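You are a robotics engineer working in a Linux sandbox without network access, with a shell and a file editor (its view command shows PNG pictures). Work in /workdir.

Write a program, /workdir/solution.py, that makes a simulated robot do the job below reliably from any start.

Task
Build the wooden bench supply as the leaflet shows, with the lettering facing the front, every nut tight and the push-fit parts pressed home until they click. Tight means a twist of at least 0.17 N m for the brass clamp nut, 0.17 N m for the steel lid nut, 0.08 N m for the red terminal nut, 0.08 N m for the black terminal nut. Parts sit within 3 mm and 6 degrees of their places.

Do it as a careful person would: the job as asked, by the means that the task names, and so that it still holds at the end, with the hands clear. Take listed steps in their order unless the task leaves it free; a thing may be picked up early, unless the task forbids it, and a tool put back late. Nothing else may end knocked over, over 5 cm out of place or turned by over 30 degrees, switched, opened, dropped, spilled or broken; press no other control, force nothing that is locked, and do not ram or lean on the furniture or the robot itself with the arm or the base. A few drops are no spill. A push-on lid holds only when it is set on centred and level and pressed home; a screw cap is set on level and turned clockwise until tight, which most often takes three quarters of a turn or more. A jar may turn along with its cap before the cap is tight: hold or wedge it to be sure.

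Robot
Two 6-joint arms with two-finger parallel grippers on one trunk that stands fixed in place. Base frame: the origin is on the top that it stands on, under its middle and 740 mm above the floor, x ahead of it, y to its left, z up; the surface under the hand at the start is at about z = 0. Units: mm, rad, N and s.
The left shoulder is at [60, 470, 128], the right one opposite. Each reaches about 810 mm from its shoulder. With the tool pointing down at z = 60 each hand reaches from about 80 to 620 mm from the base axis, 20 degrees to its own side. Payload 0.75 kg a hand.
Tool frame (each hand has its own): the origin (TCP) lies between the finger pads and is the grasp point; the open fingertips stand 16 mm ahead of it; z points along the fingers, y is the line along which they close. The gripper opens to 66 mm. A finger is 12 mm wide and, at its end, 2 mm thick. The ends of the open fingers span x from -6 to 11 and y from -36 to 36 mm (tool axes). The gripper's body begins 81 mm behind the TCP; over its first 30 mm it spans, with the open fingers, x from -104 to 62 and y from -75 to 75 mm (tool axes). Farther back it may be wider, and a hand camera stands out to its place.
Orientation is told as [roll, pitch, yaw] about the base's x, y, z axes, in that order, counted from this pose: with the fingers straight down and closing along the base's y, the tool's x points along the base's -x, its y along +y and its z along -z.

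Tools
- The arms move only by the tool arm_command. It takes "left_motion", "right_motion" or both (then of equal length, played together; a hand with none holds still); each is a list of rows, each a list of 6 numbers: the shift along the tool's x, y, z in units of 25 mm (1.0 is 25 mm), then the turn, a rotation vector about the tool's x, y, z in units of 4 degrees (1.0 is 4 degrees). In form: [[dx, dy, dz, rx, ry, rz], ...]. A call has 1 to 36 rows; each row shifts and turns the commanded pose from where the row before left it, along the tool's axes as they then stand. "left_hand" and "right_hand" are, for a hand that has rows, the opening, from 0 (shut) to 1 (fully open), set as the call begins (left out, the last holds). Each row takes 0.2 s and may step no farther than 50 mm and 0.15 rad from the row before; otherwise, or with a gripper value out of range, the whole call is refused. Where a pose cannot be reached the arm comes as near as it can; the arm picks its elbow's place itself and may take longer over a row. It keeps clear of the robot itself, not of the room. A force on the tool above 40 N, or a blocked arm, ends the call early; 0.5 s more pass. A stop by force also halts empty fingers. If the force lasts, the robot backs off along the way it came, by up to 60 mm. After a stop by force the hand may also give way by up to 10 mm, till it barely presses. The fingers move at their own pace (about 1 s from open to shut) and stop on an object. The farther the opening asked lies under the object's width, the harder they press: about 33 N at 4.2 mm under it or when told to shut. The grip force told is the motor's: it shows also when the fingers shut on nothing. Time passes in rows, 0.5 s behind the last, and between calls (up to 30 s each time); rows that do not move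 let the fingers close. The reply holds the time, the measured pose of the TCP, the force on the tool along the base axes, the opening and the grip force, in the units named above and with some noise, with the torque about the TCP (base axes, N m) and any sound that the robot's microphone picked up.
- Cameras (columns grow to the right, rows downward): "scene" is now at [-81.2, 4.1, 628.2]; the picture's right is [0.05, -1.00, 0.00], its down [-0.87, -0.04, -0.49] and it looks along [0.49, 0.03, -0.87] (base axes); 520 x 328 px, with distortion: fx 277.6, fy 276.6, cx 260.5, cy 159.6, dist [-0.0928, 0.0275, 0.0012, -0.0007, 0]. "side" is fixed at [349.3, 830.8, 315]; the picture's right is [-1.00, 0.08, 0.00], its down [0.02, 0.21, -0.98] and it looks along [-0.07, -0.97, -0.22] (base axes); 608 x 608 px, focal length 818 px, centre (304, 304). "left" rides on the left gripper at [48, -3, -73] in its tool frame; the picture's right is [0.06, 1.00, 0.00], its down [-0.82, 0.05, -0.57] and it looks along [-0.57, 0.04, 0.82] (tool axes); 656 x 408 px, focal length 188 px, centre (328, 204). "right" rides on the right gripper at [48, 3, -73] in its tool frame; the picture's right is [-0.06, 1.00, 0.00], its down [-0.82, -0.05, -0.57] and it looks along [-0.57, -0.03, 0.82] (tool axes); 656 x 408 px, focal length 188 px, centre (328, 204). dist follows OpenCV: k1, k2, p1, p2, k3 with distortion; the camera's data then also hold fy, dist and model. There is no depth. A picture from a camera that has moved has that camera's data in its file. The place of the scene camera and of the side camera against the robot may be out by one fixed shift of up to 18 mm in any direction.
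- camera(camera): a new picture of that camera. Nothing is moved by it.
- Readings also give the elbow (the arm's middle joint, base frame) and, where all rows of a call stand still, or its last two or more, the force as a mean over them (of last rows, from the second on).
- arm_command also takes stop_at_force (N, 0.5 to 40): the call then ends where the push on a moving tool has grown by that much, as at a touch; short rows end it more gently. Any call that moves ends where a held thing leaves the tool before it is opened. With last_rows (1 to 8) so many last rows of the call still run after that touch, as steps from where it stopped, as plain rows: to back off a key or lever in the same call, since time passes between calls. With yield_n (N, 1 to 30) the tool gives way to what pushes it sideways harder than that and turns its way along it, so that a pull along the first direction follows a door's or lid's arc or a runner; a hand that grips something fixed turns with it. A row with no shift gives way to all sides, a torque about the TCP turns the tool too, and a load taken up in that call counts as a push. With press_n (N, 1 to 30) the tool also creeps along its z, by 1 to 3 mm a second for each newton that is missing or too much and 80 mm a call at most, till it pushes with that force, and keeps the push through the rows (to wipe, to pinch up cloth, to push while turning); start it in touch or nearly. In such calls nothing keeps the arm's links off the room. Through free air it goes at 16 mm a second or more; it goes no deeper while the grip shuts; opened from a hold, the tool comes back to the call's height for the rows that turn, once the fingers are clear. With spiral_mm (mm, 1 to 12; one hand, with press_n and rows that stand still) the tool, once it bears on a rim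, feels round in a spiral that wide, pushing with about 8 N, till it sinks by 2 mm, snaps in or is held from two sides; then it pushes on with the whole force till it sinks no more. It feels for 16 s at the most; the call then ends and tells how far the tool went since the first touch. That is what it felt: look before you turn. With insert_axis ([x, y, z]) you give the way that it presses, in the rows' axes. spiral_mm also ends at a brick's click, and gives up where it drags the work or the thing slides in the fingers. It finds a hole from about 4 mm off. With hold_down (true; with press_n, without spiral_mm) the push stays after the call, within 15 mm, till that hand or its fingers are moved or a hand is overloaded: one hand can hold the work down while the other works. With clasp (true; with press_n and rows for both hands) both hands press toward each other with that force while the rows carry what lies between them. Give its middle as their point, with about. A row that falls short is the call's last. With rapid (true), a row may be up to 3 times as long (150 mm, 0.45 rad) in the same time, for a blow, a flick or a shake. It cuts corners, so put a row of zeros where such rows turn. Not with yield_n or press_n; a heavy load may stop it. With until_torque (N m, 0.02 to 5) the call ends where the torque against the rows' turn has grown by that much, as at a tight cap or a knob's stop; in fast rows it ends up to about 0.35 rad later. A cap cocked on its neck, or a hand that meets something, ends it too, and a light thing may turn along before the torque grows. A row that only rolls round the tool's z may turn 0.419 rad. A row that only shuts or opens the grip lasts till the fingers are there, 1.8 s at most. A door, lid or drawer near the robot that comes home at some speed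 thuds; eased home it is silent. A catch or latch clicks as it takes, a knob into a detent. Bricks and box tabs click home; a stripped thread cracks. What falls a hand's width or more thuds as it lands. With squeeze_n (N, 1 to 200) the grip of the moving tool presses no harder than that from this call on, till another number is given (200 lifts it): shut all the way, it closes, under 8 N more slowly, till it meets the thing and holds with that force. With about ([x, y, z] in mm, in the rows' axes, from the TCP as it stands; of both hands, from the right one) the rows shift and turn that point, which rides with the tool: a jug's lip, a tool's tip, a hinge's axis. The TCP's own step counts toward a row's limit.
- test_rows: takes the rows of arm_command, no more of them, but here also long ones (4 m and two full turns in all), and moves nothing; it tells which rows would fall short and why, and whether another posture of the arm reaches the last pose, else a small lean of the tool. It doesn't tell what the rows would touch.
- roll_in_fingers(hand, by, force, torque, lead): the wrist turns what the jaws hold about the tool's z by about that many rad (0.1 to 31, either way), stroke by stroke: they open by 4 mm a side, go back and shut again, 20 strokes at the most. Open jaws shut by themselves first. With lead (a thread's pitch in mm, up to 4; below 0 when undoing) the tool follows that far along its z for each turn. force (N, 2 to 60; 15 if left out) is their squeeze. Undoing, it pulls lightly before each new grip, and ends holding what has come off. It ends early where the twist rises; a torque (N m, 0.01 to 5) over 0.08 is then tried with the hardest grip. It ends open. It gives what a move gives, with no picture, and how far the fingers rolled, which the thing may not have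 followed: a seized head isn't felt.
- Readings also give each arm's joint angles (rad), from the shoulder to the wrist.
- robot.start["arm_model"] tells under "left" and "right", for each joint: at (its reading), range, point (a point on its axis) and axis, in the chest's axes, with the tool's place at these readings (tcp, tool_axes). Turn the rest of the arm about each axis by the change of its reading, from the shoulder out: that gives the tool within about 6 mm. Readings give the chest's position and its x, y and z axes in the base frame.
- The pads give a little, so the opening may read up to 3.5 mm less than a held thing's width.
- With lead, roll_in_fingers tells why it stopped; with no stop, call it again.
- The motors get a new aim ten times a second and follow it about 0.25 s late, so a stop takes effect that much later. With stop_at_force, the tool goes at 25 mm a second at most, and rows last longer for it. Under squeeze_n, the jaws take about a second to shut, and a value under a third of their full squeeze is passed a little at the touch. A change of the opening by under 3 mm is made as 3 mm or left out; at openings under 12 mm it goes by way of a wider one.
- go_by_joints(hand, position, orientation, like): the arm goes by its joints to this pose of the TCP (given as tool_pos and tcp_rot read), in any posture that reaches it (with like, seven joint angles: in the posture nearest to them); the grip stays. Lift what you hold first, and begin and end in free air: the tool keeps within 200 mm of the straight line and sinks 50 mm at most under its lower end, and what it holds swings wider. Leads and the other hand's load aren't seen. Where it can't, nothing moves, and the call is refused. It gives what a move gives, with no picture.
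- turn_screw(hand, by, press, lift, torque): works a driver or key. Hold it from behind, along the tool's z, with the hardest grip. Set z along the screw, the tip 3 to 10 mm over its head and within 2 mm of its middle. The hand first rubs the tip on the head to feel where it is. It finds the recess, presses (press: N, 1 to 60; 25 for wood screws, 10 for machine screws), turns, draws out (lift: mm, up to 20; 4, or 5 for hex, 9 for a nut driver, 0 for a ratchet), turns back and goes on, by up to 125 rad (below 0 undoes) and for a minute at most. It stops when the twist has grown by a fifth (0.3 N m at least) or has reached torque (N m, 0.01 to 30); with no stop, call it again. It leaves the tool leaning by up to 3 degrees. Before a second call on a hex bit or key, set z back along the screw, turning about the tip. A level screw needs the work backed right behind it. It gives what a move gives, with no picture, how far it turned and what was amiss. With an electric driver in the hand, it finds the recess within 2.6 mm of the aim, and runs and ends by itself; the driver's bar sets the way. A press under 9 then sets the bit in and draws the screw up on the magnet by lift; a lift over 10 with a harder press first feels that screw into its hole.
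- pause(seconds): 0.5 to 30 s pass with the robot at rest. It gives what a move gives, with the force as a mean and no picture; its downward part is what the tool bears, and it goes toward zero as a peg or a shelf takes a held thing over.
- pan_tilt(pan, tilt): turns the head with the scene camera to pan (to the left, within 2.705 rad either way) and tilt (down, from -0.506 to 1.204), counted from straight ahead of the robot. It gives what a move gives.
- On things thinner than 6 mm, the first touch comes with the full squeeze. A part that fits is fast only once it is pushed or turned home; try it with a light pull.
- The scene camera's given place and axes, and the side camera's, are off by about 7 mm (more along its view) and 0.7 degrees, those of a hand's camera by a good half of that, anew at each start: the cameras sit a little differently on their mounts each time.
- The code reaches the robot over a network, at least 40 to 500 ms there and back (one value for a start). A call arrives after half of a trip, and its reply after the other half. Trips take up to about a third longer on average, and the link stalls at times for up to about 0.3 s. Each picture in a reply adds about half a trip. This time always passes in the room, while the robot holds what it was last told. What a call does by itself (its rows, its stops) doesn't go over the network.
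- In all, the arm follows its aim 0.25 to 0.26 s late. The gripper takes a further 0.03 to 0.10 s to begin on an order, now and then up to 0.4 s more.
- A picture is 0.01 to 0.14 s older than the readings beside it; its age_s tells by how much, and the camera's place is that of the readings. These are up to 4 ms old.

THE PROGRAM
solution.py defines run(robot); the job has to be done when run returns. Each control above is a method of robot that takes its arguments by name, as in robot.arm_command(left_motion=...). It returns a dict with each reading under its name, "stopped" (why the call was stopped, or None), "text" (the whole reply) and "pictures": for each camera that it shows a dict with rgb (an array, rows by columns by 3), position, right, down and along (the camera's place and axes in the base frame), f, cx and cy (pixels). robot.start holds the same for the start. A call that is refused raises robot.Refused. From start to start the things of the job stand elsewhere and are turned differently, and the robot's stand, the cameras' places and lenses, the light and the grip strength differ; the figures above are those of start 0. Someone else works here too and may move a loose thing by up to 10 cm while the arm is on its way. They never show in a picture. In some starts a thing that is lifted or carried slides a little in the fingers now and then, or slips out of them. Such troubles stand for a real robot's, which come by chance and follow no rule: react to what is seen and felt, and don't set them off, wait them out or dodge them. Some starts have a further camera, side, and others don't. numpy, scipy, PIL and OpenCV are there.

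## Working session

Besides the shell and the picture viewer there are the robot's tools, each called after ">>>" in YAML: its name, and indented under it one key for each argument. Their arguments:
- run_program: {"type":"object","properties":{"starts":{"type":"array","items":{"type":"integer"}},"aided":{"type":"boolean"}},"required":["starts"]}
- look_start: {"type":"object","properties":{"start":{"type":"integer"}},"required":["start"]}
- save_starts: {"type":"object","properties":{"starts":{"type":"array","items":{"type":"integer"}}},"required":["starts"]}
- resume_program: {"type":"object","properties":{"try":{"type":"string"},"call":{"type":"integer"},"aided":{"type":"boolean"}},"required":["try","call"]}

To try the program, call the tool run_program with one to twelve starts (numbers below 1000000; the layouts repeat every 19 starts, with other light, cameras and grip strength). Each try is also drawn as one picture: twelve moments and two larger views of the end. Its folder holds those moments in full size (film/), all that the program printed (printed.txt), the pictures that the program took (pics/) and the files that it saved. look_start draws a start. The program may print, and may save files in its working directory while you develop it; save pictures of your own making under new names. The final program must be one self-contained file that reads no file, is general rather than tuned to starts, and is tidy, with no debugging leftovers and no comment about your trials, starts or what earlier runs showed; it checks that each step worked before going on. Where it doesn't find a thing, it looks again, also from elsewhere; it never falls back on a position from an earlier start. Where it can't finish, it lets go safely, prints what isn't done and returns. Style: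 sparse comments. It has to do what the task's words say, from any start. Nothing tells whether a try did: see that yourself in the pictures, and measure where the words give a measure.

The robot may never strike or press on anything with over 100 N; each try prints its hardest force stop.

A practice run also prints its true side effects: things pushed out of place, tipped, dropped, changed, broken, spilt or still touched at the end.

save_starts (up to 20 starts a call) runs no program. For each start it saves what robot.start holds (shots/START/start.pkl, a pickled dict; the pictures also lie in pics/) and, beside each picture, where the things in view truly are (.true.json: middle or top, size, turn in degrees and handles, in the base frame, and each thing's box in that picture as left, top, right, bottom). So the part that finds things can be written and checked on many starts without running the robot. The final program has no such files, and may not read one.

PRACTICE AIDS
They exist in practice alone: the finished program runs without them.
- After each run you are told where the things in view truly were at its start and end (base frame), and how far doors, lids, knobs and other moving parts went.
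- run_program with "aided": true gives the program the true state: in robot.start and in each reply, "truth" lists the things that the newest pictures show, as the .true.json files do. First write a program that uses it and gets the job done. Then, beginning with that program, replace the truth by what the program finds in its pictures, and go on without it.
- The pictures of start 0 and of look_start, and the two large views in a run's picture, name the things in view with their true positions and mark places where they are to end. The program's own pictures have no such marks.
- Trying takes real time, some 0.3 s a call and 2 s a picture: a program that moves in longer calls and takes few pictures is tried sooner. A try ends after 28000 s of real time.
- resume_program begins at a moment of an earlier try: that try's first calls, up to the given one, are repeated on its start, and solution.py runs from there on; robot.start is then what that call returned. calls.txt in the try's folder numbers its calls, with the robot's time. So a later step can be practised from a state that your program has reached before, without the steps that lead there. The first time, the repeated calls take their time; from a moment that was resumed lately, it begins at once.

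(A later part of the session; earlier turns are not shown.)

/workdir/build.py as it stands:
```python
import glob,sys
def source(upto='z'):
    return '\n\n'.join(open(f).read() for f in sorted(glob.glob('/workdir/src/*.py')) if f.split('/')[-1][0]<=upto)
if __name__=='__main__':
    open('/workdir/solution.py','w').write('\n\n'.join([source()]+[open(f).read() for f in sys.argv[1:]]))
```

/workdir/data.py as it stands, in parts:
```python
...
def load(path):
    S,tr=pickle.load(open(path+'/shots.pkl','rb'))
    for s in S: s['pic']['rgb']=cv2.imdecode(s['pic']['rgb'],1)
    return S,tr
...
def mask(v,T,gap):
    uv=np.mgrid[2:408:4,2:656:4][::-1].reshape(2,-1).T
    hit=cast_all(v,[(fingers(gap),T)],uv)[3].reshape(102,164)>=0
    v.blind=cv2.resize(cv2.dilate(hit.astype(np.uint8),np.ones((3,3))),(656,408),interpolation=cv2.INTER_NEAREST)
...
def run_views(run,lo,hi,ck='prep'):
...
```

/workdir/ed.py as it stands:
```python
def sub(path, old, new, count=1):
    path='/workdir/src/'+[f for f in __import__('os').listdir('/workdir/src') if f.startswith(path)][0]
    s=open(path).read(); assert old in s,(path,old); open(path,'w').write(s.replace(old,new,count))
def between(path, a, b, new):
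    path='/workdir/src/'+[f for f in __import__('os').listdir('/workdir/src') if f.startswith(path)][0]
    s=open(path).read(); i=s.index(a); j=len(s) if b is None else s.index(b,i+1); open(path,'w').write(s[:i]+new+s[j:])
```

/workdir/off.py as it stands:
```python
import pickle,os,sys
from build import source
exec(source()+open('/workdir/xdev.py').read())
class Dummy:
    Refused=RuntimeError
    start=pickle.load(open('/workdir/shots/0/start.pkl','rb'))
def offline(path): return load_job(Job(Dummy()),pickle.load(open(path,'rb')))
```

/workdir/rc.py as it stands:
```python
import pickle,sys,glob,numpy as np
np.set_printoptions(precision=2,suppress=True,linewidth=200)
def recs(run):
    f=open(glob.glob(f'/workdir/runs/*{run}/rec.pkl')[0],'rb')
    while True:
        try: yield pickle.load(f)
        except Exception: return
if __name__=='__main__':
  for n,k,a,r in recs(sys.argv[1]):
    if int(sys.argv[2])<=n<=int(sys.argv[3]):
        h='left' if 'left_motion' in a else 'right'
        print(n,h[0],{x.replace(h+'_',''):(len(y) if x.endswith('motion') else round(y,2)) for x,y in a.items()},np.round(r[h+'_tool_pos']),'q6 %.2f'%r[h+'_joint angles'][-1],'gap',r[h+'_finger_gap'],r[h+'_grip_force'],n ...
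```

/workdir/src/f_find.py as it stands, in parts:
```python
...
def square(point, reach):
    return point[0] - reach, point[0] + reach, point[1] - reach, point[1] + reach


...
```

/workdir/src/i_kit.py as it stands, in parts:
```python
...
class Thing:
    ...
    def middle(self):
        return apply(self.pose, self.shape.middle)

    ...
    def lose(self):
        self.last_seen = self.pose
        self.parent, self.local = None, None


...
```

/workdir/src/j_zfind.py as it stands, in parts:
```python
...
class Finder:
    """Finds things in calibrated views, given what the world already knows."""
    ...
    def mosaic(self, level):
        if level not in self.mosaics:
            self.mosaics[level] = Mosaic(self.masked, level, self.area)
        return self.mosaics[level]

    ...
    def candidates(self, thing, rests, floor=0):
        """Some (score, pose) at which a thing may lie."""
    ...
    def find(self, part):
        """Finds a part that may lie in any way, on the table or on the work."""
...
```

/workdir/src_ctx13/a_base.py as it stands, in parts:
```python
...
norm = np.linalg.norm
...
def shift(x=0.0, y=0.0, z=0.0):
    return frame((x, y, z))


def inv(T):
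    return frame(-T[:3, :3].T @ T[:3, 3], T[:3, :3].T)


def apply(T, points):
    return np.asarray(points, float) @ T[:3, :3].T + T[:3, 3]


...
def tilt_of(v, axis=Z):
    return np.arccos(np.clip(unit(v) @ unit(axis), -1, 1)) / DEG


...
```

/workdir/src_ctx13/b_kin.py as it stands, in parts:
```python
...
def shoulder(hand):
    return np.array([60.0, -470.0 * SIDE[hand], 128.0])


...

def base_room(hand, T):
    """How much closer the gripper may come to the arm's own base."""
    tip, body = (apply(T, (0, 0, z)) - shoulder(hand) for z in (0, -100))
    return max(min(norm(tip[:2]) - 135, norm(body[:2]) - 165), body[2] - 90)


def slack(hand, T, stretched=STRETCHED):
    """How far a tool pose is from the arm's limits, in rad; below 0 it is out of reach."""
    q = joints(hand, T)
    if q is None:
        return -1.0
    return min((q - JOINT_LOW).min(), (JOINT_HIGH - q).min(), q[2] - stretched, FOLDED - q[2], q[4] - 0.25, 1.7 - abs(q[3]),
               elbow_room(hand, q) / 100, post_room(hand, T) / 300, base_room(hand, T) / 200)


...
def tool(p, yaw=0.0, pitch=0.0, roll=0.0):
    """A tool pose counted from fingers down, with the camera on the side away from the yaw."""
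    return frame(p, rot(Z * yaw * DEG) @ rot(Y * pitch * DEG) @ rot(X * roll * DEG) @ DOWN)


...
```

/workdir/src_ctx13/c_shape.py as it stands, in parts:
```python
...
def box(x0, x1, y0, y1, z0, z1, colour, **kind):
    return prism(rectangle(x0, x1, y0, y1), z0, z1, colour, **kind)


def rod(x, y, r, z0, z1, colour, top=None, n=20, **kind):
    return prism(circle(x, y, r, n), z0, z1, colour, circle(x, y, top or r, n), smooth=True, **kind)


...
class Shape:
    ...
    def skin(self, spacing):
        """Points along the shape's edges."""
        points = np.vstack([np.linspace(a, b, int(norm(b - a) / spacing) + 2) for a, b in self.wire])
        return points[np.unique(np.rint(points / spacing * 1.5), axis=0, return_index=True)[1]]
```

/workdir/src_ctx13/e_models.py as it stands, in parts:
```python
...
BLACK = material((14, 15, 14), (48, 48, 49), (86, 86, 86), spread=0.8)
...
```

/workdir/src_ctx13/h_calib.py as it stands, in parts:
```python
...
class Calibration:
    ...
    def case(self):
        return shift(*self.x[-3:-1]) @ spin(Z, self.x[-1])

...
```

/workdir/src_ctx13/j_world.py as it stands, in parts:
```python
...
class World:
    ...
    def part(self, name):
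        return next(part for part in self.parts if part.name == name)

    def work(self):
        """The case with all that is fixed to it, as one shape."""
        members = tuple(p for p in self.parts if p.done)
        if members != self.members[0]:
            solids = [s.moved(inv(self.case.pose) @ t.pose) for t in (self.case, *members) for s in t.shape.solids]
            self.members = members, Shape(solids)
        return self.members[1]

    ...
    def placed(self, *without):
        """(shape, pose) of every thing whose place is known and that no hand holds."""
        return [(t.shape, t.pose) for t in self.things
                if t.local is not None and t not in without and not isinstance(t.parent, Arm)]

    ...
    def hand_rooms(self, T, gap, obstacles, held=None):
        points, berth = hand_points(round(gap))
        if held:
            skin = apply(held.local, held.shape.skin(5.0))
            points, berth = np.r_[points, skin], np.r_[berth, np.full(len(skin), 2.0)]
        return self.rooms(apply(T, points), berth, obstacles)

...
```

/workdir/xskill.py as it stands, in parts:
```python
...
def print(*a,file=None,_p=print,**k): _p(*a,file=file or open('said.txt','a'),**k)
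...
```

```bash
cd /workdir; sed -n 514,548p runs/042_start173/notes.txt | cut -c1-150; cat data.py; cat src/f_find.py
```

```text
#1034 put_down done
#1039  measure outlet False -0.13 [0. 0. 0. 0. 0. 0.]
#1039 fetch outlet right False lean 0 
#1051 find done
#1057  measure voltmeter True 0.53 [ 0.6 -0.2 -0.9  0.5 -1.8 -0.9]
#1068    hold 0.58 [-0.2 -0.1  0.7 -0.1  1.4  0.1] 28.9
#1068 fetch voltmeter right True lean 2 [-1.1 -0.1 -0.  -0.1  1.3  0.1]
#1070    hold 0.59 [-0.  -0.   0.  -0.   0.2 -0. ] 28.9
#1073   close_in(2) [-129.3 -168.2  -61.5    1.1    0.2  172.9]
#1074      dip 5.0 2 [-127.6 -168.7  -62.5] [-1. -8.  7.] 
#1077 put_down done
#1082  measure outlet False -0.10 [0. 0. 0. 0. 0. 0.]
#1082 fetch outlet right False lean 2 
#1093 find done
#1098  measure red nut True 0.28 [ 0.4 -1.4  1.4  0.   0.  -0. ]
#1110    hold 0.35 [-0.1  0.1  0.1 -0.   0.2  0. ] 15.9
#1110 fetch red nut right True lean 14 [-0.7  0.1  0.7 -0.  -0.1  0. ]
#1112    hold 0.67 [-3.3  0.   0.2  0.  -9.9  0. ] 15.9
#1116   close_in(3) [252.6 113.4 -83.7  -0.   -0.3 -57.7]
#1117      dip 5.0 2 [252.7 113.5 -83.7] [-4. -2. 10.] 
#1120 put_down done
#1120 TROUBLE no grip was found for the outlet
#1134 find done
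#1134 TROUBLE no grip was found for the outlet
#1148 find done
#1148 TROUBLE no grip was found for the outlet
#1162 find done
#1162 TROUBLE no grip was found for the outlet
#1176 find done
#1176 TROUBLE no grip was found for the outlet
#1190 find done
#1190 TROUBLE no grip was found for the outlet
#1204 find done
#1204 TROUBLE no grip was found for the outlet
#1215  measure voltmeter True 0.56 [ 0.4  1.3 -1.4  0.2 -0.1  0.3]
import os
from dev import *
def rpose(r,h): return frame(r[h+'_tool_pos'],Rotation.from_euler('xyz',r[h+'_tcp_rot']).as_matrix()@DOWN)
def load(path):
    S,tr=pickle.load(open(path+'/shots.pkl','rb'))
    for s in S: s['pic']['rgb']=cv2.imdecode(s['pic']['rgb'],1)
    return S,tr
def tpose(t): return shift(*t['centre'][:2])@spin(Z,t['yaw'])
def mask(v,T,gap):
    uv=np.mgrid[2:408:4,2:656:4][::-1].reshape(2,-1).T
    hit=cast_all(v,[(fingers(gap),T)],uv)[3].reshape(102,164)>=0
    v.blind=cv2.resize(cv2.dilate(hit.astype(np.uint8),np.ones((3,3))),(656,408),interpolation=cv2.INTER_NEAREST)
def balance(views):
    M=Mosaic(views,0,step=6);g=M.rgb[M.seen];g=g[(g[:,1]>g[:,0]*1.05)&(g[:,1]>g[:,2]*.97)&(g.min(1)>50)];return np.float32(MAT_COLOUR/np.median(g,0))
def views12(st):
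    S,tr=load(f'runs/012_start{st}');C=pickle.load(open(f'v/cal{st}.pkl','rb'))[0];V=[]
    for s,c in zip(S[1:],C):
        if s['tag']=='gap': continue
        v=View(s['pic']);v.pose=c[2];v.hand=s['h'];mask(v,c[3],66);V.append(v)
    for h in SIDE:
        g=balance([v for v in V if v.hand==h])
        for v in V:
            if v.hand==h: v.balance(g)
    return V,tr
def crop(v,c,half,size=300):
    u=v.project(np.array(c,float));z=apply(inv(v.pose),c)[2];r=half*v.f/z
    M=np.array([[-size/2/r,0,size/2+u[0]*size/2/r],[0,-size/2/r,size/2+u[1]*size/2/r]])
    return np.clip(cv2.warpAffine(v.rgb,M,(size,size),flags=cv2.INTER_CUBIC),0,255).astype(np.uint8)[...,::-1].copy()
def nearest(V,c,n,r=20):
    V=[v for v in V if v.sees(v.project(np.array(c)+r*np.array([[0,0,0],[1,0,0],[-1,0,0],[0,1,0],[0,-1,0]]))).all()]
    return sorted(V,key=lambda v:norm(v.pose[:3,3]-c))[:n]
def named(tr,n): return [t for t in tr if n in t['name']][0]
def rectify(v,T,x0,x1,y0,y1,z,s=8,grid=10):
    x,y=np.meshgrid(np.arange(x0,x1,1/s),np.arange(y1,y0,-1/s));uv=v.project(apply(T,np.dstack([x,y,x*0+z]))).astype(np.float32)
    im=np.clip(cv2.remap(v.rgb,uv,None,cv2.INTER_CUBIC),0,255).astype(np.uint8)[...,::-1].copy()
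    if grid:
        for a in range(int(np.ceil(x0/grid))*grid,int(x1),grid):
            cv2.putText(im,str(a),(int((a-x0)*s)-8,10),0,.33,(0,255,255),1)
            for b in range(int(np.ceil(y0/grid))*grid,int(y1),grid): cv2.drawMarker(im,(int((a-x0)*s),int((y1-b)*s)),(0,255,255),0,4)
        for b in range(int(np.ceil(y0/grid))*grid,int(y1),grid): cv2.putText(im,str(b),(0,int((y1-b)*s)+3),0,.33,(0,255,255),1)
    return im
def unpack(d):
    v=View(dict(rgb=cv2.imdecode(d['png'],1),f=d['f'],cx=d['centre'][0]+.5,cy=d['centre'][1]+.5,position=d['pose'][:3,3],right=d['pose'][:3,0],down=d['pose'][:3,1],along=d['pose'][:3,2]),d['gains'])
    v.gains=d['gains'];v.tool,v.gap,v.tag,v.hand=d['tool'],d['gap'],d['tag'],d['h'];v.hide([(fingers(v.gap),v.tool)]);return v
def views(path,tag=None): return [unpack(d) for d in pickle.load(open(path+'/views.pkl','rb')) if tag is None or d['tag']==tag]
def truth_of(st,name):
    return [x for x in json.load(open(f'/workdir/shots/{st}/pics/000_scene.true.json'))['things'] if name in x['name']]
def seeing(V,c,r,n):
    W=[v for v in V if v.sees(v.project(c+r*np.array([[0,0,0],[1,0,0],[-1,0,0],[0,1,0],[0,-1,0]]))).all()]
    return sorted(W,key=lambda v:norm(v.pose[:3,3]-c))[:n]
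def sheet(ims,n,size=240,name='a'):
    ims=[cv2.resize(i,(size,size),interpolation=cv2.INTER_AREA) for i in ims];ims+=[ims[0]*0]*(-len(ims)%n)
    cv2.imwrite(f'/workdir/v/{name}.png',np.vstack([np.hstack(ims[k:k+n]) for k in range(0,len(ims),n)]))
def survey_data(st):
    if st<19:
        V,tr=views12(st);return V,tr,None
    p=glob.glob(f'runs/*_start{st}/views.pkl')[-1][:-10];V=views(p);C,_,tr=pickle.load(open(p+'/truth.pkl','rb'))
    G=[]
    for h in SIDE:
        W=[v for v in V if v.hand==h];g=white_balance(W)
        for v in W: v.balance(g)
        G.append(g*W[0].gains)
    if os.environ.get('G'): print(st,G)
    return V,tr,C
STS=[2,3,8,10,13,16,19,23,24,25,28,30,33]
def kept(run,pat):
    run=sorted(glob.glob('/workdir/runs/*'+run))[-1];out=[]
    for f in sorted(glob.glob(f'{run}/k/*{pat}*')):
        d=pickle.load(open(f,'rb'));d['views']=[unpack(v) for v in d['views']];W=World();d['file']=f.split('/')[-1][:-4]
        for t,T,h in zip(W.things,d['poses'],d['held']):
            t.local=None if h else T
            if h: d['part'],d['pose']=t,T
        d['W']=W;out.append(d)
    return out
def zoom(v,c,mm,items,size=380):
    u=v.project(np.array(c,float));r=mm*v.f/apply(inv(v.pose),c)[2];return overlay(v,items,roi=np.clip(np.r_[u-r,u+r],0,np.r_[v.size,v.size]).astype(int),size=size)
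MN='MAT PINE FOAM CREAM WOOD BLACK WHITE STEEL BRASS COPPER RED BLUE NAVY GREEN HOLE DISPLAY'.split()
def explain(F):
    for o in F.outlines:
        uv=o.view.project(apply(F.pose,o.points));A,B=o.view.sample(uv-1.5*o.across),o.view.sample(uv+1.5*o.across);key=[tuple(sorted(c)) for c in np.where(o.known,o.colours,-1)]
        for k in sorted(set(key)):
            i=np.array([x==k for x in key]);flip=o.colours[i,0]>o.colours[i,1];a=np.where(flip[:,None],B[i],A[i]);b=np.where(flip[:,None],A[i],B[i])
            if i.sum()>8: print('  ',[MN[c] if c>=0 else '?' for c in k],i.sum(),'support %.2f'%o.support[i].mean(),np.median(a,0).round(),'%.2f'%(likeness(a,k[0]).mean()),np.median(b,0).round(),'%.2f'%likeness(b,k[1]).mean())
def run_views(run,lo,hi,ck='prep'):
    "the hand pictures of a run between two calls, placed by its calibration"
    from pic import pics
    import off
    d=glob.glob(f'/workdir/runs/*{run}')[0];j=off.offline(f'{d}/ck_{ck}.pkl');V=[]
    for n,f in pics(run)[0].items():
        h=f[:-4].split('_')[-1]
        if lo<=n<=hi and h in SIDE:
            c=json.load(open(f[:-4]+'.json'));c['rgb']=cv2.imread(f)[...,::-1];a=j.arms[h=='right'];v=off.View(c,a.gains);v.arm,v.gap,v.n=a,66,n
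            v.reading=joints(h,v.pose@inv(a.camera));V.append(a.locate(v))
    return j,V
# ---------------------------------------------------------------- searching from above

AREA = (-30, 700, -560, 560)


def square(point, reach):
    return point[0] - reach, point[0] + reach, point[1] - reach, point[1] + reach


class Mosaic:
    """Views blended into one picture of a level plane; rows run along x, columns along y."""

    def __init__(self, views, level, area=AREA, step=2.0):
        self.corner, self.step = np.array([area[0], area[2]], float), step
        x, y = np.mgrid[area[0]:area[1]:step, area[2]:area[3]:step]
        points = np.dstack([x, y, np.full_like(x, level)]).astype(np.float32)
        total, weights = np.zeros_like(points), np.full(x.shape, 1e-12, np.float32)
        for view in views:
            q = (points - view.pose[:3, 3].astype(np.float32)) @ view.pose[:3, :3].astype(np.float32)
            uv = view.pixels(q)
            height = view.pose[2, 3] - level
            weight = (height ** 2 / (q ** 2).sum(-1)) ** 8 * (200 / height) ** 4 * view.sees(uv)
            total += view.sample(uv) * weight[..., None]
            weights += weight
        self.rgb, self.seen = total / weights[..., None], weights > 1e-7
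        self.maps = {}

    def like(self, colour):
        if colour not in self.maps:
            self.maps[colour] = np.where(self.seen, likeness(self.rgb, colour), 0.3).astype(np.float32)
        return self.maps[colour]

    def shows(self, colour):
        """Where a material may be, which is never where the mat is."""
        return (1 - 0.9 * self.like(MAT)) * (0.7 * self.like(colour) + 0.3 * (1 - self.like(PINE)))

    def search(self, shape, rest, yaws, count=3):
        """The best (score, pose) for a shape that lies in the pose rest, shifted and turned."""
        n = int(shape.radius / self.step) + 5
        grid = np.mgrid[-n:n + 1, -n:n + 1].reshape(2, -1).T * self.step
        best, turn = np.full(self.seen.shape, -np.inf, np.float32), np.zeros(self.seen.shape)
        shown = {colour: self.shows(colour) for colour in np.unique(shape.colour)}
        for yaw in yaws:
            T = inv(spin(Z, yaw) @ rest)
            face = shape.cast(apply(T, (0, 0, 3000)), np.c_[grid, np.full(len(grid), -3000)] @ T[:3, :3].T)[1]
            face = face.reshape(2 * n + 1, -1)
            inside = face >= 0
            rim = cv2.dilate(inside.astype(np.uint8), np.ones((7, 7))) > cv2.dilate(inside.astype(np.uint8), np.ones((3, 3)))
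            score, total = 0.0, 0.0
            for colour in np.unique(shape.colour[face[inside]]):
                mask = inside & (shape.colour[face] == colour)
                share = mask.sum() / inside.sum()
                kernel = mask / mask.sum() * share ** 0.5 - rim / rim.sum() * share ** 0.5 * 0.7
                score = score + cv2.filter2D(shown[colour], -1, kernel.astype(np.float32))
                total += share ** 0.5
            turn[score / total > best] = yaw
            best = np.maximum(best, score / total)
        found = []
        for _ in range(count):
            i, j = np.unravel_index(best.argmax(), best.shape)
            found.append((float(best[i, j]), shift(*(self.corner + self.step * np.array([i, j]))) @ spin(Z, turn[i, j]) @ rest))
            cv2.circle(best, (int(j), int(i)), int(max(0.6 * shape.radius, 16) / self.step), -np.inf, -1)
        return found


def white_balance(views):
    """Channel gains that give the mat its usual colour."""
    mosaic = Mosaic(views, 0, step=6.0)
    rgb = mosaic.rgb[mosaic.seen]
    green = (rgb[:, 1] > 1.05 * rgb[:, 0]) & (rgb[:, 1] > 0.97 * rgb[:, 2]) & (rgb.min(1) > 50)
    return np.float32(MAT_COLOUR / np.median(rgb[green], 0) if green.sum() > 50 else (1, 1, 1))


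def nearest_views(views, point, radius, count):
    """The closest views that show all around a point."""
    around = point + radius * np.array([0 * X, X, -X, Y, -Y])
    cost = [norm(v.pose[:3, 3] - point) * (3 - 2 * v.sees(v.project(around)).mean()) if v.sees(v.project(point)) else np.inf
            for v in views]
    return [views[k] for k in np.argsort(cost)[:count] if cost[k] < np.inf]


def colour_match(views, shape, T, others):
    """How much better a shape explains the colours within its outline than their background does, and those around it."""
    inside, around = [np.zeros((0, 2))], []
    for view in views:
        uv = view.project(apply(T, shape.corners))
        low, high = np.clip([uv.min(0), uv.max(0)], 0, view.size)
        step = max(np.sqrt(np.prod(high - low) / 400), 0.5)
        grid = np.stack(np.meshgrid(*(np.arange(a - 3 - 4 * step, b + 3 + 4 * step, step) for a, b in zip(low, high))), -1)
        uv = grid.reshape(-1, 2)
        depth, colour, _, _ = cast_all(view, [(shape, T)], uv)
        beyond, behind, _, _ = cast_all(view, others, uv)
        away = step * cv2.distanceTransform(np.uint8(colour < 0).reshape(grid.shape[:2]), cv2.DIST_L2, 3).ravel()
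        seen, visible = view.sample(uv), view.sees(uv)
        background = likeness(seen, np.maximum(behind, MAT))
        inside.append(np.c_[likeness(seen, colour) - 0.5 * background, colour][visible & (depth < beyond)])
        own = np.max([likeness(seen, c) for c in np.unique(shape.colour)], 0)
        around += list(np.maximum(background, 1 - own)[visible & (away > 1.5) & (away < 3 + 4 * step)])
    gain, colour = np.vstack(inside).T
    if len(gain) < 20 or not around:
        return 0.0, 0.0
    return np.average(gain, weights=np.bincount(colour.astype(int))[colour.astype(int)] ** -0.4), np.mean(around)


def shows_bore(views, point):
    """Whether a level face is much darker at a point than around it."""
    rings = point + np.array([np.c_[circle(0, 0, r, 8), np.zeros(8)] for r in (0.8, 1.6, 6.5)])
    lights = [view.sample(view.project(rings)).mean(2) for view in views]
    return np.median([light[:2].min() / (np.median(light[2]) + 1) for light in lights]) < 0.6


def ends_swapped(views, T):
    """Whether a capacitor shows its steel top where pose T has its leads."""
    votes = []
    for view, (z, way) in itertools.product(views, ((30, 1), (0, -1))):
        uv = view.project(apply(T, [np.c_[circle(0, 0, 5, 12), [z] * 12]]))
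        if tilt_of(view.pose[:3, 3] - apply(T, z * Z), way * T[:3, 2]) < 76 and view.sees(uv).all():
            votes.append(way * (likeness(view.sample(uv), STEEL).mean() - 0.65))
    return np.mean(votes or 0) < -0.2


def stripe_turn(view, T):
    """How far a capacitor is turned from pose T, by the cross scored in its top and the stripe on its rim."""
    a = np.arange(360) * DEG
    uv = view.project(apply(T, [np.c_[-r * np.cos(a), -r * np.sin(a), [30] * 360] for r in (2.5, 3.5, 4.5, 5.5, 6.5, 9.1, 9.7)]))
    light = np.log(view.sample(uv).mean(2) + 10)
    top, rim = light[:5].mean(0).reshape(4, 90).mean(0), light[5:].mean(0)
    cross = (np.roll(top, 14) + np.roll(top, -14)) / 2 - top
    if tilt_of(view.pose[:3, 3] - apply(T, 30 * Z), T[:3, 2]) > 55 or not view.sees(uv[:5]).all() or cross.max() < 0.04:
        return 0.0

    def stripe(turn):
        beside = max(rim[turn + k * np.arange(32, 45)].mean() for k in SIDES)
        return rim[turn + np.arange(-16, 17)].mean() - beside + 0.2 * (abs(turn) <= 45)
    return max(cross.argmax() + 45 + 90 * np.arange(-2, 2), key=stripe)


def leaflet_solids(mosaic):
    """A wedge that holds the leaning leaflet, from the white sheet at the far side of the mat."""
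    white = np.uint8(mosaic.like(WHITE) > np.maximum(mosaic.like(MAT), 0.4))
    white[:int((440 - mosaic.corner[0]) / mosaic.step)] = 0
    white = cv2.morphologyEx(cv2.morphologyEx(white, cv2.MORPH_CLOSE, np.ones((5, 5))), cv2.MORPH_OPEN, np.ones((9, 9)))
    _, label, stats, _ = cv2.connectedComponentsWithStats(white)
    wide = np.flatnonzero(stats[1:, cv2.CC_STAT_WIDTH] * mosaic.step > 200) + 1
    points = np.argwhere(np.isin(label, wide)) * mosaic.step + mosaic.corner
    points = points[np.abs(points[:, 1]) < 480]
    x = points[:, 0].min(initial=720)
    y0, y1 = np.percentile(points[points[:, 0] < x + 30, 1], (0, 100)) if len(points) else (-200, 200)
    return [prism(rectangle(x, x + 200, y0, y1), 0, 300, WHITE, rectangle(x + 150, x + 200, y0, y1))]


def wall_distance(views):
    """How far to the right the mat ends at the wall."""
    mosaic = Mosaic(views, 0, (240, 520, -800, -540), 4.0)
    ends = np.flatnonzero(np.percentile(mosaic.like(MAT), 80, axis=0) < 0.4)
    return 800 - mosaic.step * ends.max(initial=0)
```

```bash
cd /workdir; cat > q5.py <<'E'
from data import *
import off
j,V=run_views('042_start173',1036,1051,'done10');W=j.world
print([(v.n,v.arm.hand,v.tool[:3,3].round()) for v in V])
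o=W.part('outlet');o.lose();o.last_seen=shift(110,42,12)
V=[v for v in V if v.n>1039]
F=off.Finder(W,V,off.square((110,42),190));F.mask(W.rack)
for s,T in sorted(F.candidates(o,o.rests),key=lambda x:-x[0])[:8]: print('%.2f'%s,apply(T,o.shape.middle).round(),T[2,:3].round(1))
cv2.imwrite('v/a.png',cv2.resize(np.clip(F.mosaic(6).rgb,0,255).astype(np.uint8)[::-1,::-1,::-1],None,fx=4,fy=4))
F.find(o);print(o.pose)
for p in W.parts:
    if p.parent is None and p.local is not None: print(p.name,p.middle.round())
E
python3 q5.py
```

```text
[(1037, 'right', array([97., 99., 66.])), (1039, 'right', array([112.,  43.,  56.])), (1043, 'left', array([129., 115., 161.])), (1045, 'left', array([132., -30., 162.])), (1047, 'left', array([162., -28., 167.])), (1049, 'left', array([158., 112., 165.])), (1051, 'left', array([131.,  44., 162.]))]
0.25 [123.  72.  17.] [0.  1.  0.2]
0.19 [ 238. -120.    7.] [-0.   1.   0.2]
0.18 [119.  70.  14.] [ 0.1  0.1 -1. ]
0.17 [119.  70.  12.] [0.3 0.1 1. ]
0.08 [ 231. -123.    9.] [ 0.1 -0.  -1. ]
0.05 [ 233. -129.    8.] [-0.  -0.3  0.9]
0.02 [234. -27.  11.] [-0.  0. -1.]
0.01 [ 155. -144.   11.] [-0.  -0.1 -1. ]
None
voltmeter [ 140. -151.   12.]
switch [  86. -254.    8.]
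red nut [220. -86.   9.]
black nut [ 294. -302.    8.]
knob [ 529. -109.    8.]
```

View /workdir/v/a.png

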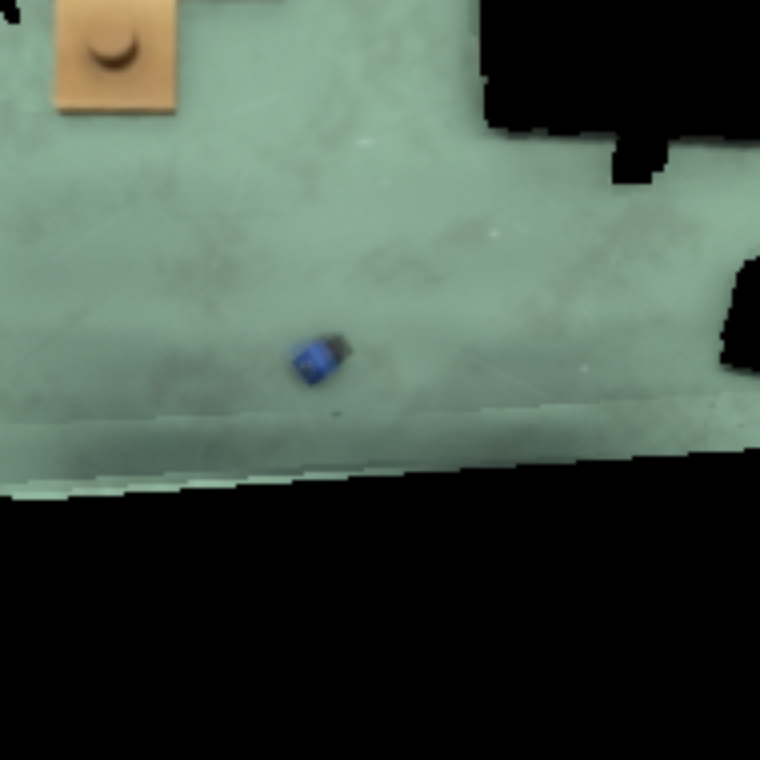

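```bash
cd /workdir; cat > q6.py <<'E'
from off import *
from rc import recs
job=offline('runs/042_start173/ck_done10.pkl');W=job.world;a=job.arms[1]
for n,k,_,r in recs('042_start173'):
    if n in(1026,1031):
        job.link.reply=r;T=a.pose;print(n,T[:3,3],tilt_of(T[:3,2],-Z),a.q)
        S=W.work();P=apply(W.case.pose,S.skin(3.));L=apply(inv(T),P)
        for z in range(-240,-60,20):
            m=np.abs(L[:,2]-z)<10
            if m.any(): k=norm(L[m][:,:2],axis=1).argmin();print('  ',z,L[m][k],P[m][k])
        print(W.hand_rooms(T,23,W.placed()))
E
python3 q6.py; sed -n 1,60p src/e_models.py; grep -n "def outlet_solids" -B22 -A28 src/e_models.py
```

```text
1026 [121.08  34.53  41.25] 59.96520439530417 [ 1.1   0.67  1.57  1.17  1.22 -2.16]
   -240 [  69.62  -29.44 -249.  ] [353.08 -63.99 105.97]
   -220 [  79.61    3.51 -211.81] [313.33 -78.96  78.31]
   -200 [  67.96  -11.06 -190.82] [299.64 -54.45  78.06]
   -180 [  39.56   -6.99 -170.03] [269.52 -42.26  92.19]
   -160 [  37.45   -4.83 -166.41] [264.82 -42.07  92.18]
   -140 [  35.5    -7.26 -134.01] [240.85 -25.49  77.68]
   -120 [  33.11  -17.28 -129.44] [241.3  -14.24  77.58]
   -100 [  68.1   -16.53 -109.5 ] [241.39 -14.59  37.3 ]
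[17.69  3.64 18.34 18.34 18.34 18.34  9.14  5.05 18.34 18.34 18.34 18.34]
1031 [122.2   34.98  38.73] 59.2801098621914 [ 1.1   0.67  1.57  1.17  1.2  -2.16]
   -240 [  70.62  -28.   -249.79] [352.96 -66.94 105.99]
   -220 [  79.61    2.59 -211.51] [313.33 -78.96  78.31]
   -200 [  67.67  -11.79 -190.56] [299.64 -54.45  78.06]
   -180 [  38.95   -5.12 -170.08] [268.26 -44.25  92.21]
   -160 [  36.89   -5.28 -166.57] [264.82 -42.07  92.18]
   -140 [  34.54   -7.46 -134.18] [240.85 -25.49  77.68]
   -120 [  32.06  -17.43 -129.56] [241.3  -14.24  77.58]
   -100 [  66.82  -16.64 -109.2 ] [241.39 -14.59  37.3 ]
[16.29  3.19 18.34 18.34 18.34 18.34  8.69  4.12 18.34 18.34 18.34 18.34]
# ---------------------------------------------------------------- the kit, in mm and rgb

LOOKS = []


def material(*looks, spread=1.0):
    """A material by its colours from shade to glare; a single colour stands for a matt one."""
    looks = np.float32(looks)
    LOOKS.append((looks if len(looks) > 1 else looks * np.float32([[0.45], [1], [1.45]]), spread))
    return len(LOOKS) - 1


MAT_COLOUR = (120, 150, 130)
MAT, PINE = material(MAT_COLOUR, spread=0.5), material((182, 136, 90))
FOAM, CREAM = material((70, 71, 76), spread=0.65), material((190, 180, 152))
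WOOD = material((24, 15, 9), (55, 34, 21), (150, 103, 70), (232, 144, 100), (165, 128, 108), (76, 62, 46))
BLACK = material((14, 15, 14), (48, 48, 49), (86, 86, 86), spread=0.8)
WHITE = material((78, 80, 78), (205, 202, 197), (255, 255, 255), spread=0.7)
STEEL = material((90, 102, 97), (58, 70, 65), (60, 61, 65), (112, 112, 118), (191, 190, 197), (255, 255, 255), spread=0.65)
BRASS = material((62, 58, 24), (165, 128, 55), (218, 172, 75), (255, 222, 105), (255, 255, 160), (255, 255, 255), (208, 216, 150),
                 (180, 168, 85))
COPPER = material((50, 30, 11), (111, 62, 32), (165, 93, 50), (238, 156, 96))
RED = material((65, 20, 17), (185, 50, 45), (250, 66, 60), (250, 105, 98))
BLUE = material((18, 35, 66), (38, 66, 124), (59, 101, 196), (95, 132, 235))
NAVY = material((18, 23, 40), (38, 43, 70), (52, 57, 96), (95, 102, 135))
GREEN = material((12, 34, 22), (22, 66, 42), (44, 116, 77), (82, 152, 112), (130, 195, 158), (54, 88, 66), (20, 36, 26))
HOLE = material((14, 9, 5), (45, 38, 26), (100, 88, 72))
DISPLAY = material((38, 20, 22), (70, 42, 43), (130, 68, 66))
SIDES = (-1, 1)
UPRIGHT, ON_SIDE, UPSIDE_DOWN = np.eye(4), spin(X, 90), spin(X, 180)


@functools.lru_cache(None)
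def fingers(gap):
    knee = rectangle(-18.0, 17.2, 4.7, 23.2)
    one = [prism(knee, -29, 16.5, BLACK, rectangle(-1.3, 8.9, 0, 0.9)),
           prism(rectangle(-27.2, 17, 7.3, 27), -54, -29, BLACK, knee),
           rod(15.5, -51.5, 13, -27.5, -6, BLACK, weight=0).moved(spin(X, 90)),
           box(-21, 20.5, 6, 27, -79, -54, BLACK, weight=0)]
    one = [s.moved(shift(y=gap / 2)) for s in one]
    return Shape(one + [s.moved(np.diag([1.0, -1, 1, 1])) for s in one], matt=True)


@functools.lru_cache(None)
def gripper_body():
    s = [box(x, x + 11, -78, 78, -105, -79, BLACK) for x in range(-22, 22, 11)]
    s += [box(x, x + 14, -21, 21, -100, -72, BLACK) for x in range(22, 64, 14)]
    s += [box(x, x + 11, -35, 35, -140, -100, BLACK) for x in range(-110, 22, 11)]
    return Shape(s + [box(-25, 25, -30, 30, -215, -140, BLACK)])


def post(x, y, r, z0, z1, colour=STEEL, tip=1.0):
    return [rod(x, y, r, z0, z1 - 3 * tip, colour, n=12), rod(x, y, r, z1 - 3 * tip, z1, colour, top=r - tip, n=12)]


def case_solids():
    s = [box(-75, 75, -85, 85, 4, 12, WOOD), box(-60, 60, -70, 70, 0, 4, BLACK, weight=0), rod(0, 42, 27, 12, 13, BLACK, n=32),
         rod(0, 42, 7, 13, 30, WHITE), rod(0, 42, 2.6, 30, 57, STEEL, n=12)]
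    for k in SIDES:
        s += [box(70 * k, 75 * k, -85, 85, 12, 72, WOOD), box(66 * k, 70 * k, -77.2, 77.2, 12, 72, WOOD),
86-
87-
88-def sink_solids():
89-    s = [box(-16, 16, -4, 0, 0, 30, STEEL), box(-5, 5, -8.5, -4, 3, 17, BLACK, weight=0.3)]
90-    s += [box(7.6 * k - 0.8, 7.6 * k + 0.8, 0, 8.7, 0, 30, STEEL) for k in range(-2, 3)]
91-    return s + [rod(13 * k, 0, 0.8, -5, 0, STEEL, n=8) for k in SIDES]
92-
93-
94-def capacitor_solids():
95-    a = np.linspace(-24, 24, 4) * DEG
96-    s = [rod(0, 0, 11, 0, 28.8, NAVY, n=24), rod(0, 0, 11, 28.8, 30, NAVY, top=10.3, n=24), decal(circle(0, 0, 8.28), 30, STEEL),
97-         prism(11.2 * np.c_[-np.cos(a), np.sin(a)], 1, 28.8, WHITE)]
98-    return s + [rod(5 * k, 0, 0.8, -5, 0, STEEL, n=8) for k in SIDES]
99-
100-
101-def plug_solids(cap, body, colour):
102-    """A part that clicks into the lid; cap and body are half width, half depth and height."""
103-    (a, b, high), (c, d, low) = cap, body
104-    return [box(-a, a, -b, b, 0, high, colour), box(-c, c, -d, d, 1.2 - low, 0, BLACK),
105-            prism(rectangle(1.2 - c, c - 1.2, 1.2 - d, d - 1.2), -low, 1.2 - low, BLACK, rectangle(-c, c, -d, d))]
106-
107-
108:def outlet_solids():
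109-    return plug_solids((11.8, 8, 8), (9.9, 6, 12), BLUE) + [
110-        decal(rectangle(-6.7, 6.7, -3.3, 3.3), 8, STEEL, weight=0.5), decal(rectangle(-5.9, 5.9, -2.5, 2.5), 8, BLACK, 2, weight=0.5)]
111-
112-
113-def switch_solids():
114-    rocker = np.array(rectangle(-6, 6, -9, 9))
115-    return plug_solids((8, 11, 7.8), (6.3, 9.5, 12), RED) + [Solid(np.c_[rocker, [7] * 4], np.c_[rocker, (8.2, 8.2, 12, 12)], RED)]
116-
117-
118-def voltmeter_solids():
119-    return plug_solids((24.3, 14.9, 8.7), (22.2, 13, 14), BLACK) + [
120-        decal(rectangle(-21, 21, -10, 10), 8.7, DISPLAY, weight=0.3), decal(rectangle(-21.1, 21.1, -14.1, -11.05), 8.7, WHITE)]
121-
122-
123-def nut_solids(r, foot, height, colour):
124-    return [rod(0, 0, 0.55 * r, 0, foot, colour, weight=0), rod(0, 0, r, foot, height, colour), decal(circle(0, 0, 2.65, 12), height, HOLE)]
125-
126-
127-def knob_solids():
128-    return [rod(0, 0, 10.85, 0, 17, WHITE), decal(circle(0, 0, 3, 12), 0, HOLE).moved(UPSIDE_DOWN)]
129-
130-
131-def transformer_solids():
132-    return [rod(0, 0, 25, 0, 3.3, COPPER, top=28.3, n=28), rod(0, 0, 28.3, 3.3, 25.9, COPPER, n=28),
133-            rod(0, 0, 28.3, 25.9, 30, COPPER, top=24.7, n=28), decal(circle(0, 0, 10.3), 30, HOLE, weight=0.7)]
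134-
135-
136-def disc_solids():
```

```bash
cd /workdir; rm -rf src_ctx14; cp -r src src_ctx14; cat ed.py; cat > p1.py <<'E'
from ed import *
between('b_','def base_room','def slack','''def base_room(hand, T):
    """How much closer the gripper may come to the arm's own base."""
    points = apply(T, [(0, 0, 0), (0, 80, -90), (0, -80, -90), (70, 0, -90)]) - shoulder(hand)
    return np.maximum(norm(points[:, :2], axis=1) - (156, 126, 126, 120), points[:, 2] - 70).min()


''')
sub('e_','box(-25, 25, -30, 30, -215, -140, BLACK)','rod(0, 0, 42, -235, -140, BLACK, n=8)')
E
python3 p1.py; cat > q3.py <<'E'
from rc import *
from build import source
exec(source())
ev=pickle.load(open('v/ev.pkl','rb'))
for d,n,h,T,why,q in ev:
    if 'body' in why and base_room(h,T)<60:
        print(d[5:],n,'%.0f'%base_room(h,T),norm((apply(T, [(0, 0, 0), (0, 80, -90), (0, -80, -90), (70, 0, -90)]) - shoulder(h))[:,:2],axis=1).round())
E
python3 q3.py; cat pall.sh plan_all.py
```

```text
def sub(path, old, new, count=1):
    path='/workdir/src/'+[f for f in __import__('os').listdir('/workdir/src') if f.startswith(path)][0]
    s=open(path).read(); assert old in s,(path,old); open(path,'w').write(s.replace(old,new,count))
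def between(path, a, b, new):
    path='/workdir/src/'+[f for f in __import__('os').listdir('/workdir/src') if f.startswith(path)][0]
    s=open(path).read(); i=s.index(a); j=len(s) if b is None else s.index(b,i+1); open(path,'w').write(s[:i]+new+s[j:])
031_start49 134 -11 [219. 235. 115. 145.]
031_start49 148 -8 [211. 118. 240. 208.]
038_start119 1894 -3 [158. 226. 123. 123.]
038_start121 948 -8 [148. 239. 166. 142.]
038_start122 950 -14 [157. 239. 112. 142.]
040_start138 1149 4 [160. 233. 134. 128.]
041_start157 1110 5 [161. 233. 134. 128.]
041_start159 1013 -6 [150. 240. 167. 143.]
042_start176 981 -9 [167. 258. 117. 166.]
042_start176 1001 -11 [168. 115. 258. 212.]
042_start176 1023 -9 [167. 258. 117. 167.]
042_start176 1043 -11 [168. 115. 257. 212.]
042_start176 1067 -8 [168. 259. 118. 168.]
042_start176 1085 -11 [167. 115. 256. 212.]
042_start176 1132 4 [160. 231. 134. 127.]
cd /workdir; export OMP_NUM_THREADS=1 OPENBLAS_NUM_THREADS=1; (python3 plan_all.py 0 1 2 3 4 5 6 7 8 9 > v/d1.txt 2>&1 & python3 plan_all.py 10 11 12 13 14 15 16 17 18 > v/d2.txt 2>&1; wait); cat v/d1.txt v/d2.txt
from data import *
import sys,types
exec(open('xdev.py').read())
class A:
    def __init__(s,h): s.hand=h
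def world(st):
    W=World();tr={}
    for f in sorted(glob.glob(f'shots/{st}/pics/*.true.json')):
        for t in json.load(open(f))['things']: tr[(t['name'],tuple(t['centre']))]=t
    tr=list(tr.values());W.case.pose=tpose([t for t in tr if 'case' in t['name']][0]);W.case_start=W.case.pose;from_truth(types.SimpleNamespace(world=W),tr);return W
if __name__=='__main__':
  for st in map(int,sys.argv[1:]):
    W=world(st);ELBOW_OUT['right']=25 if W.case.pose[1,3]>10 else 75 if W.case.pose[1,3]>-40 else 125;P=Planner(W,[A(h) for h in SIDE]);out=[];t0=time.time()
    m=P.case_move();out.append('strain %.0f'%P.strain(W.case.pose))
    if m: out.append('-> %.0f %s'%(P.strain(m[2]),g6(W.case.pose,m[2])[[0,1,5]].round()));W.case.pose=m[2]
    for p in W.parts:
        if p.local is None: 
            if 'nut' not in p.name or 'lid' in p.name: out.append(p.name+':?')
        else:
            s=''
            for k in range(4):
                c,b=P.direct(p)
                if b: s+='%s%.0f'%(b[0].hand[0],c);break
                if p.low:
                    c,b=0,P.handover(p)
                    if b: s+='H%s%.0f'%(b[0].hand[0],c);break
                c,b=P.closer(p) if p.rests else (0,None)
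                if not b: s+='FAIL';break
                s+='%s%s%.0f'%('U' if tilt_of(b[2][:3,2])<30 else 'S',b[0].hand[0],c);p.pose=b[2]
            out.append(p.name[:4]+':'+s)
        p.attach(p.host,p.seat);p.done=True
    print(st,' '.join(out),'%.0fs'%(time.time()-t0),flush=True)
```

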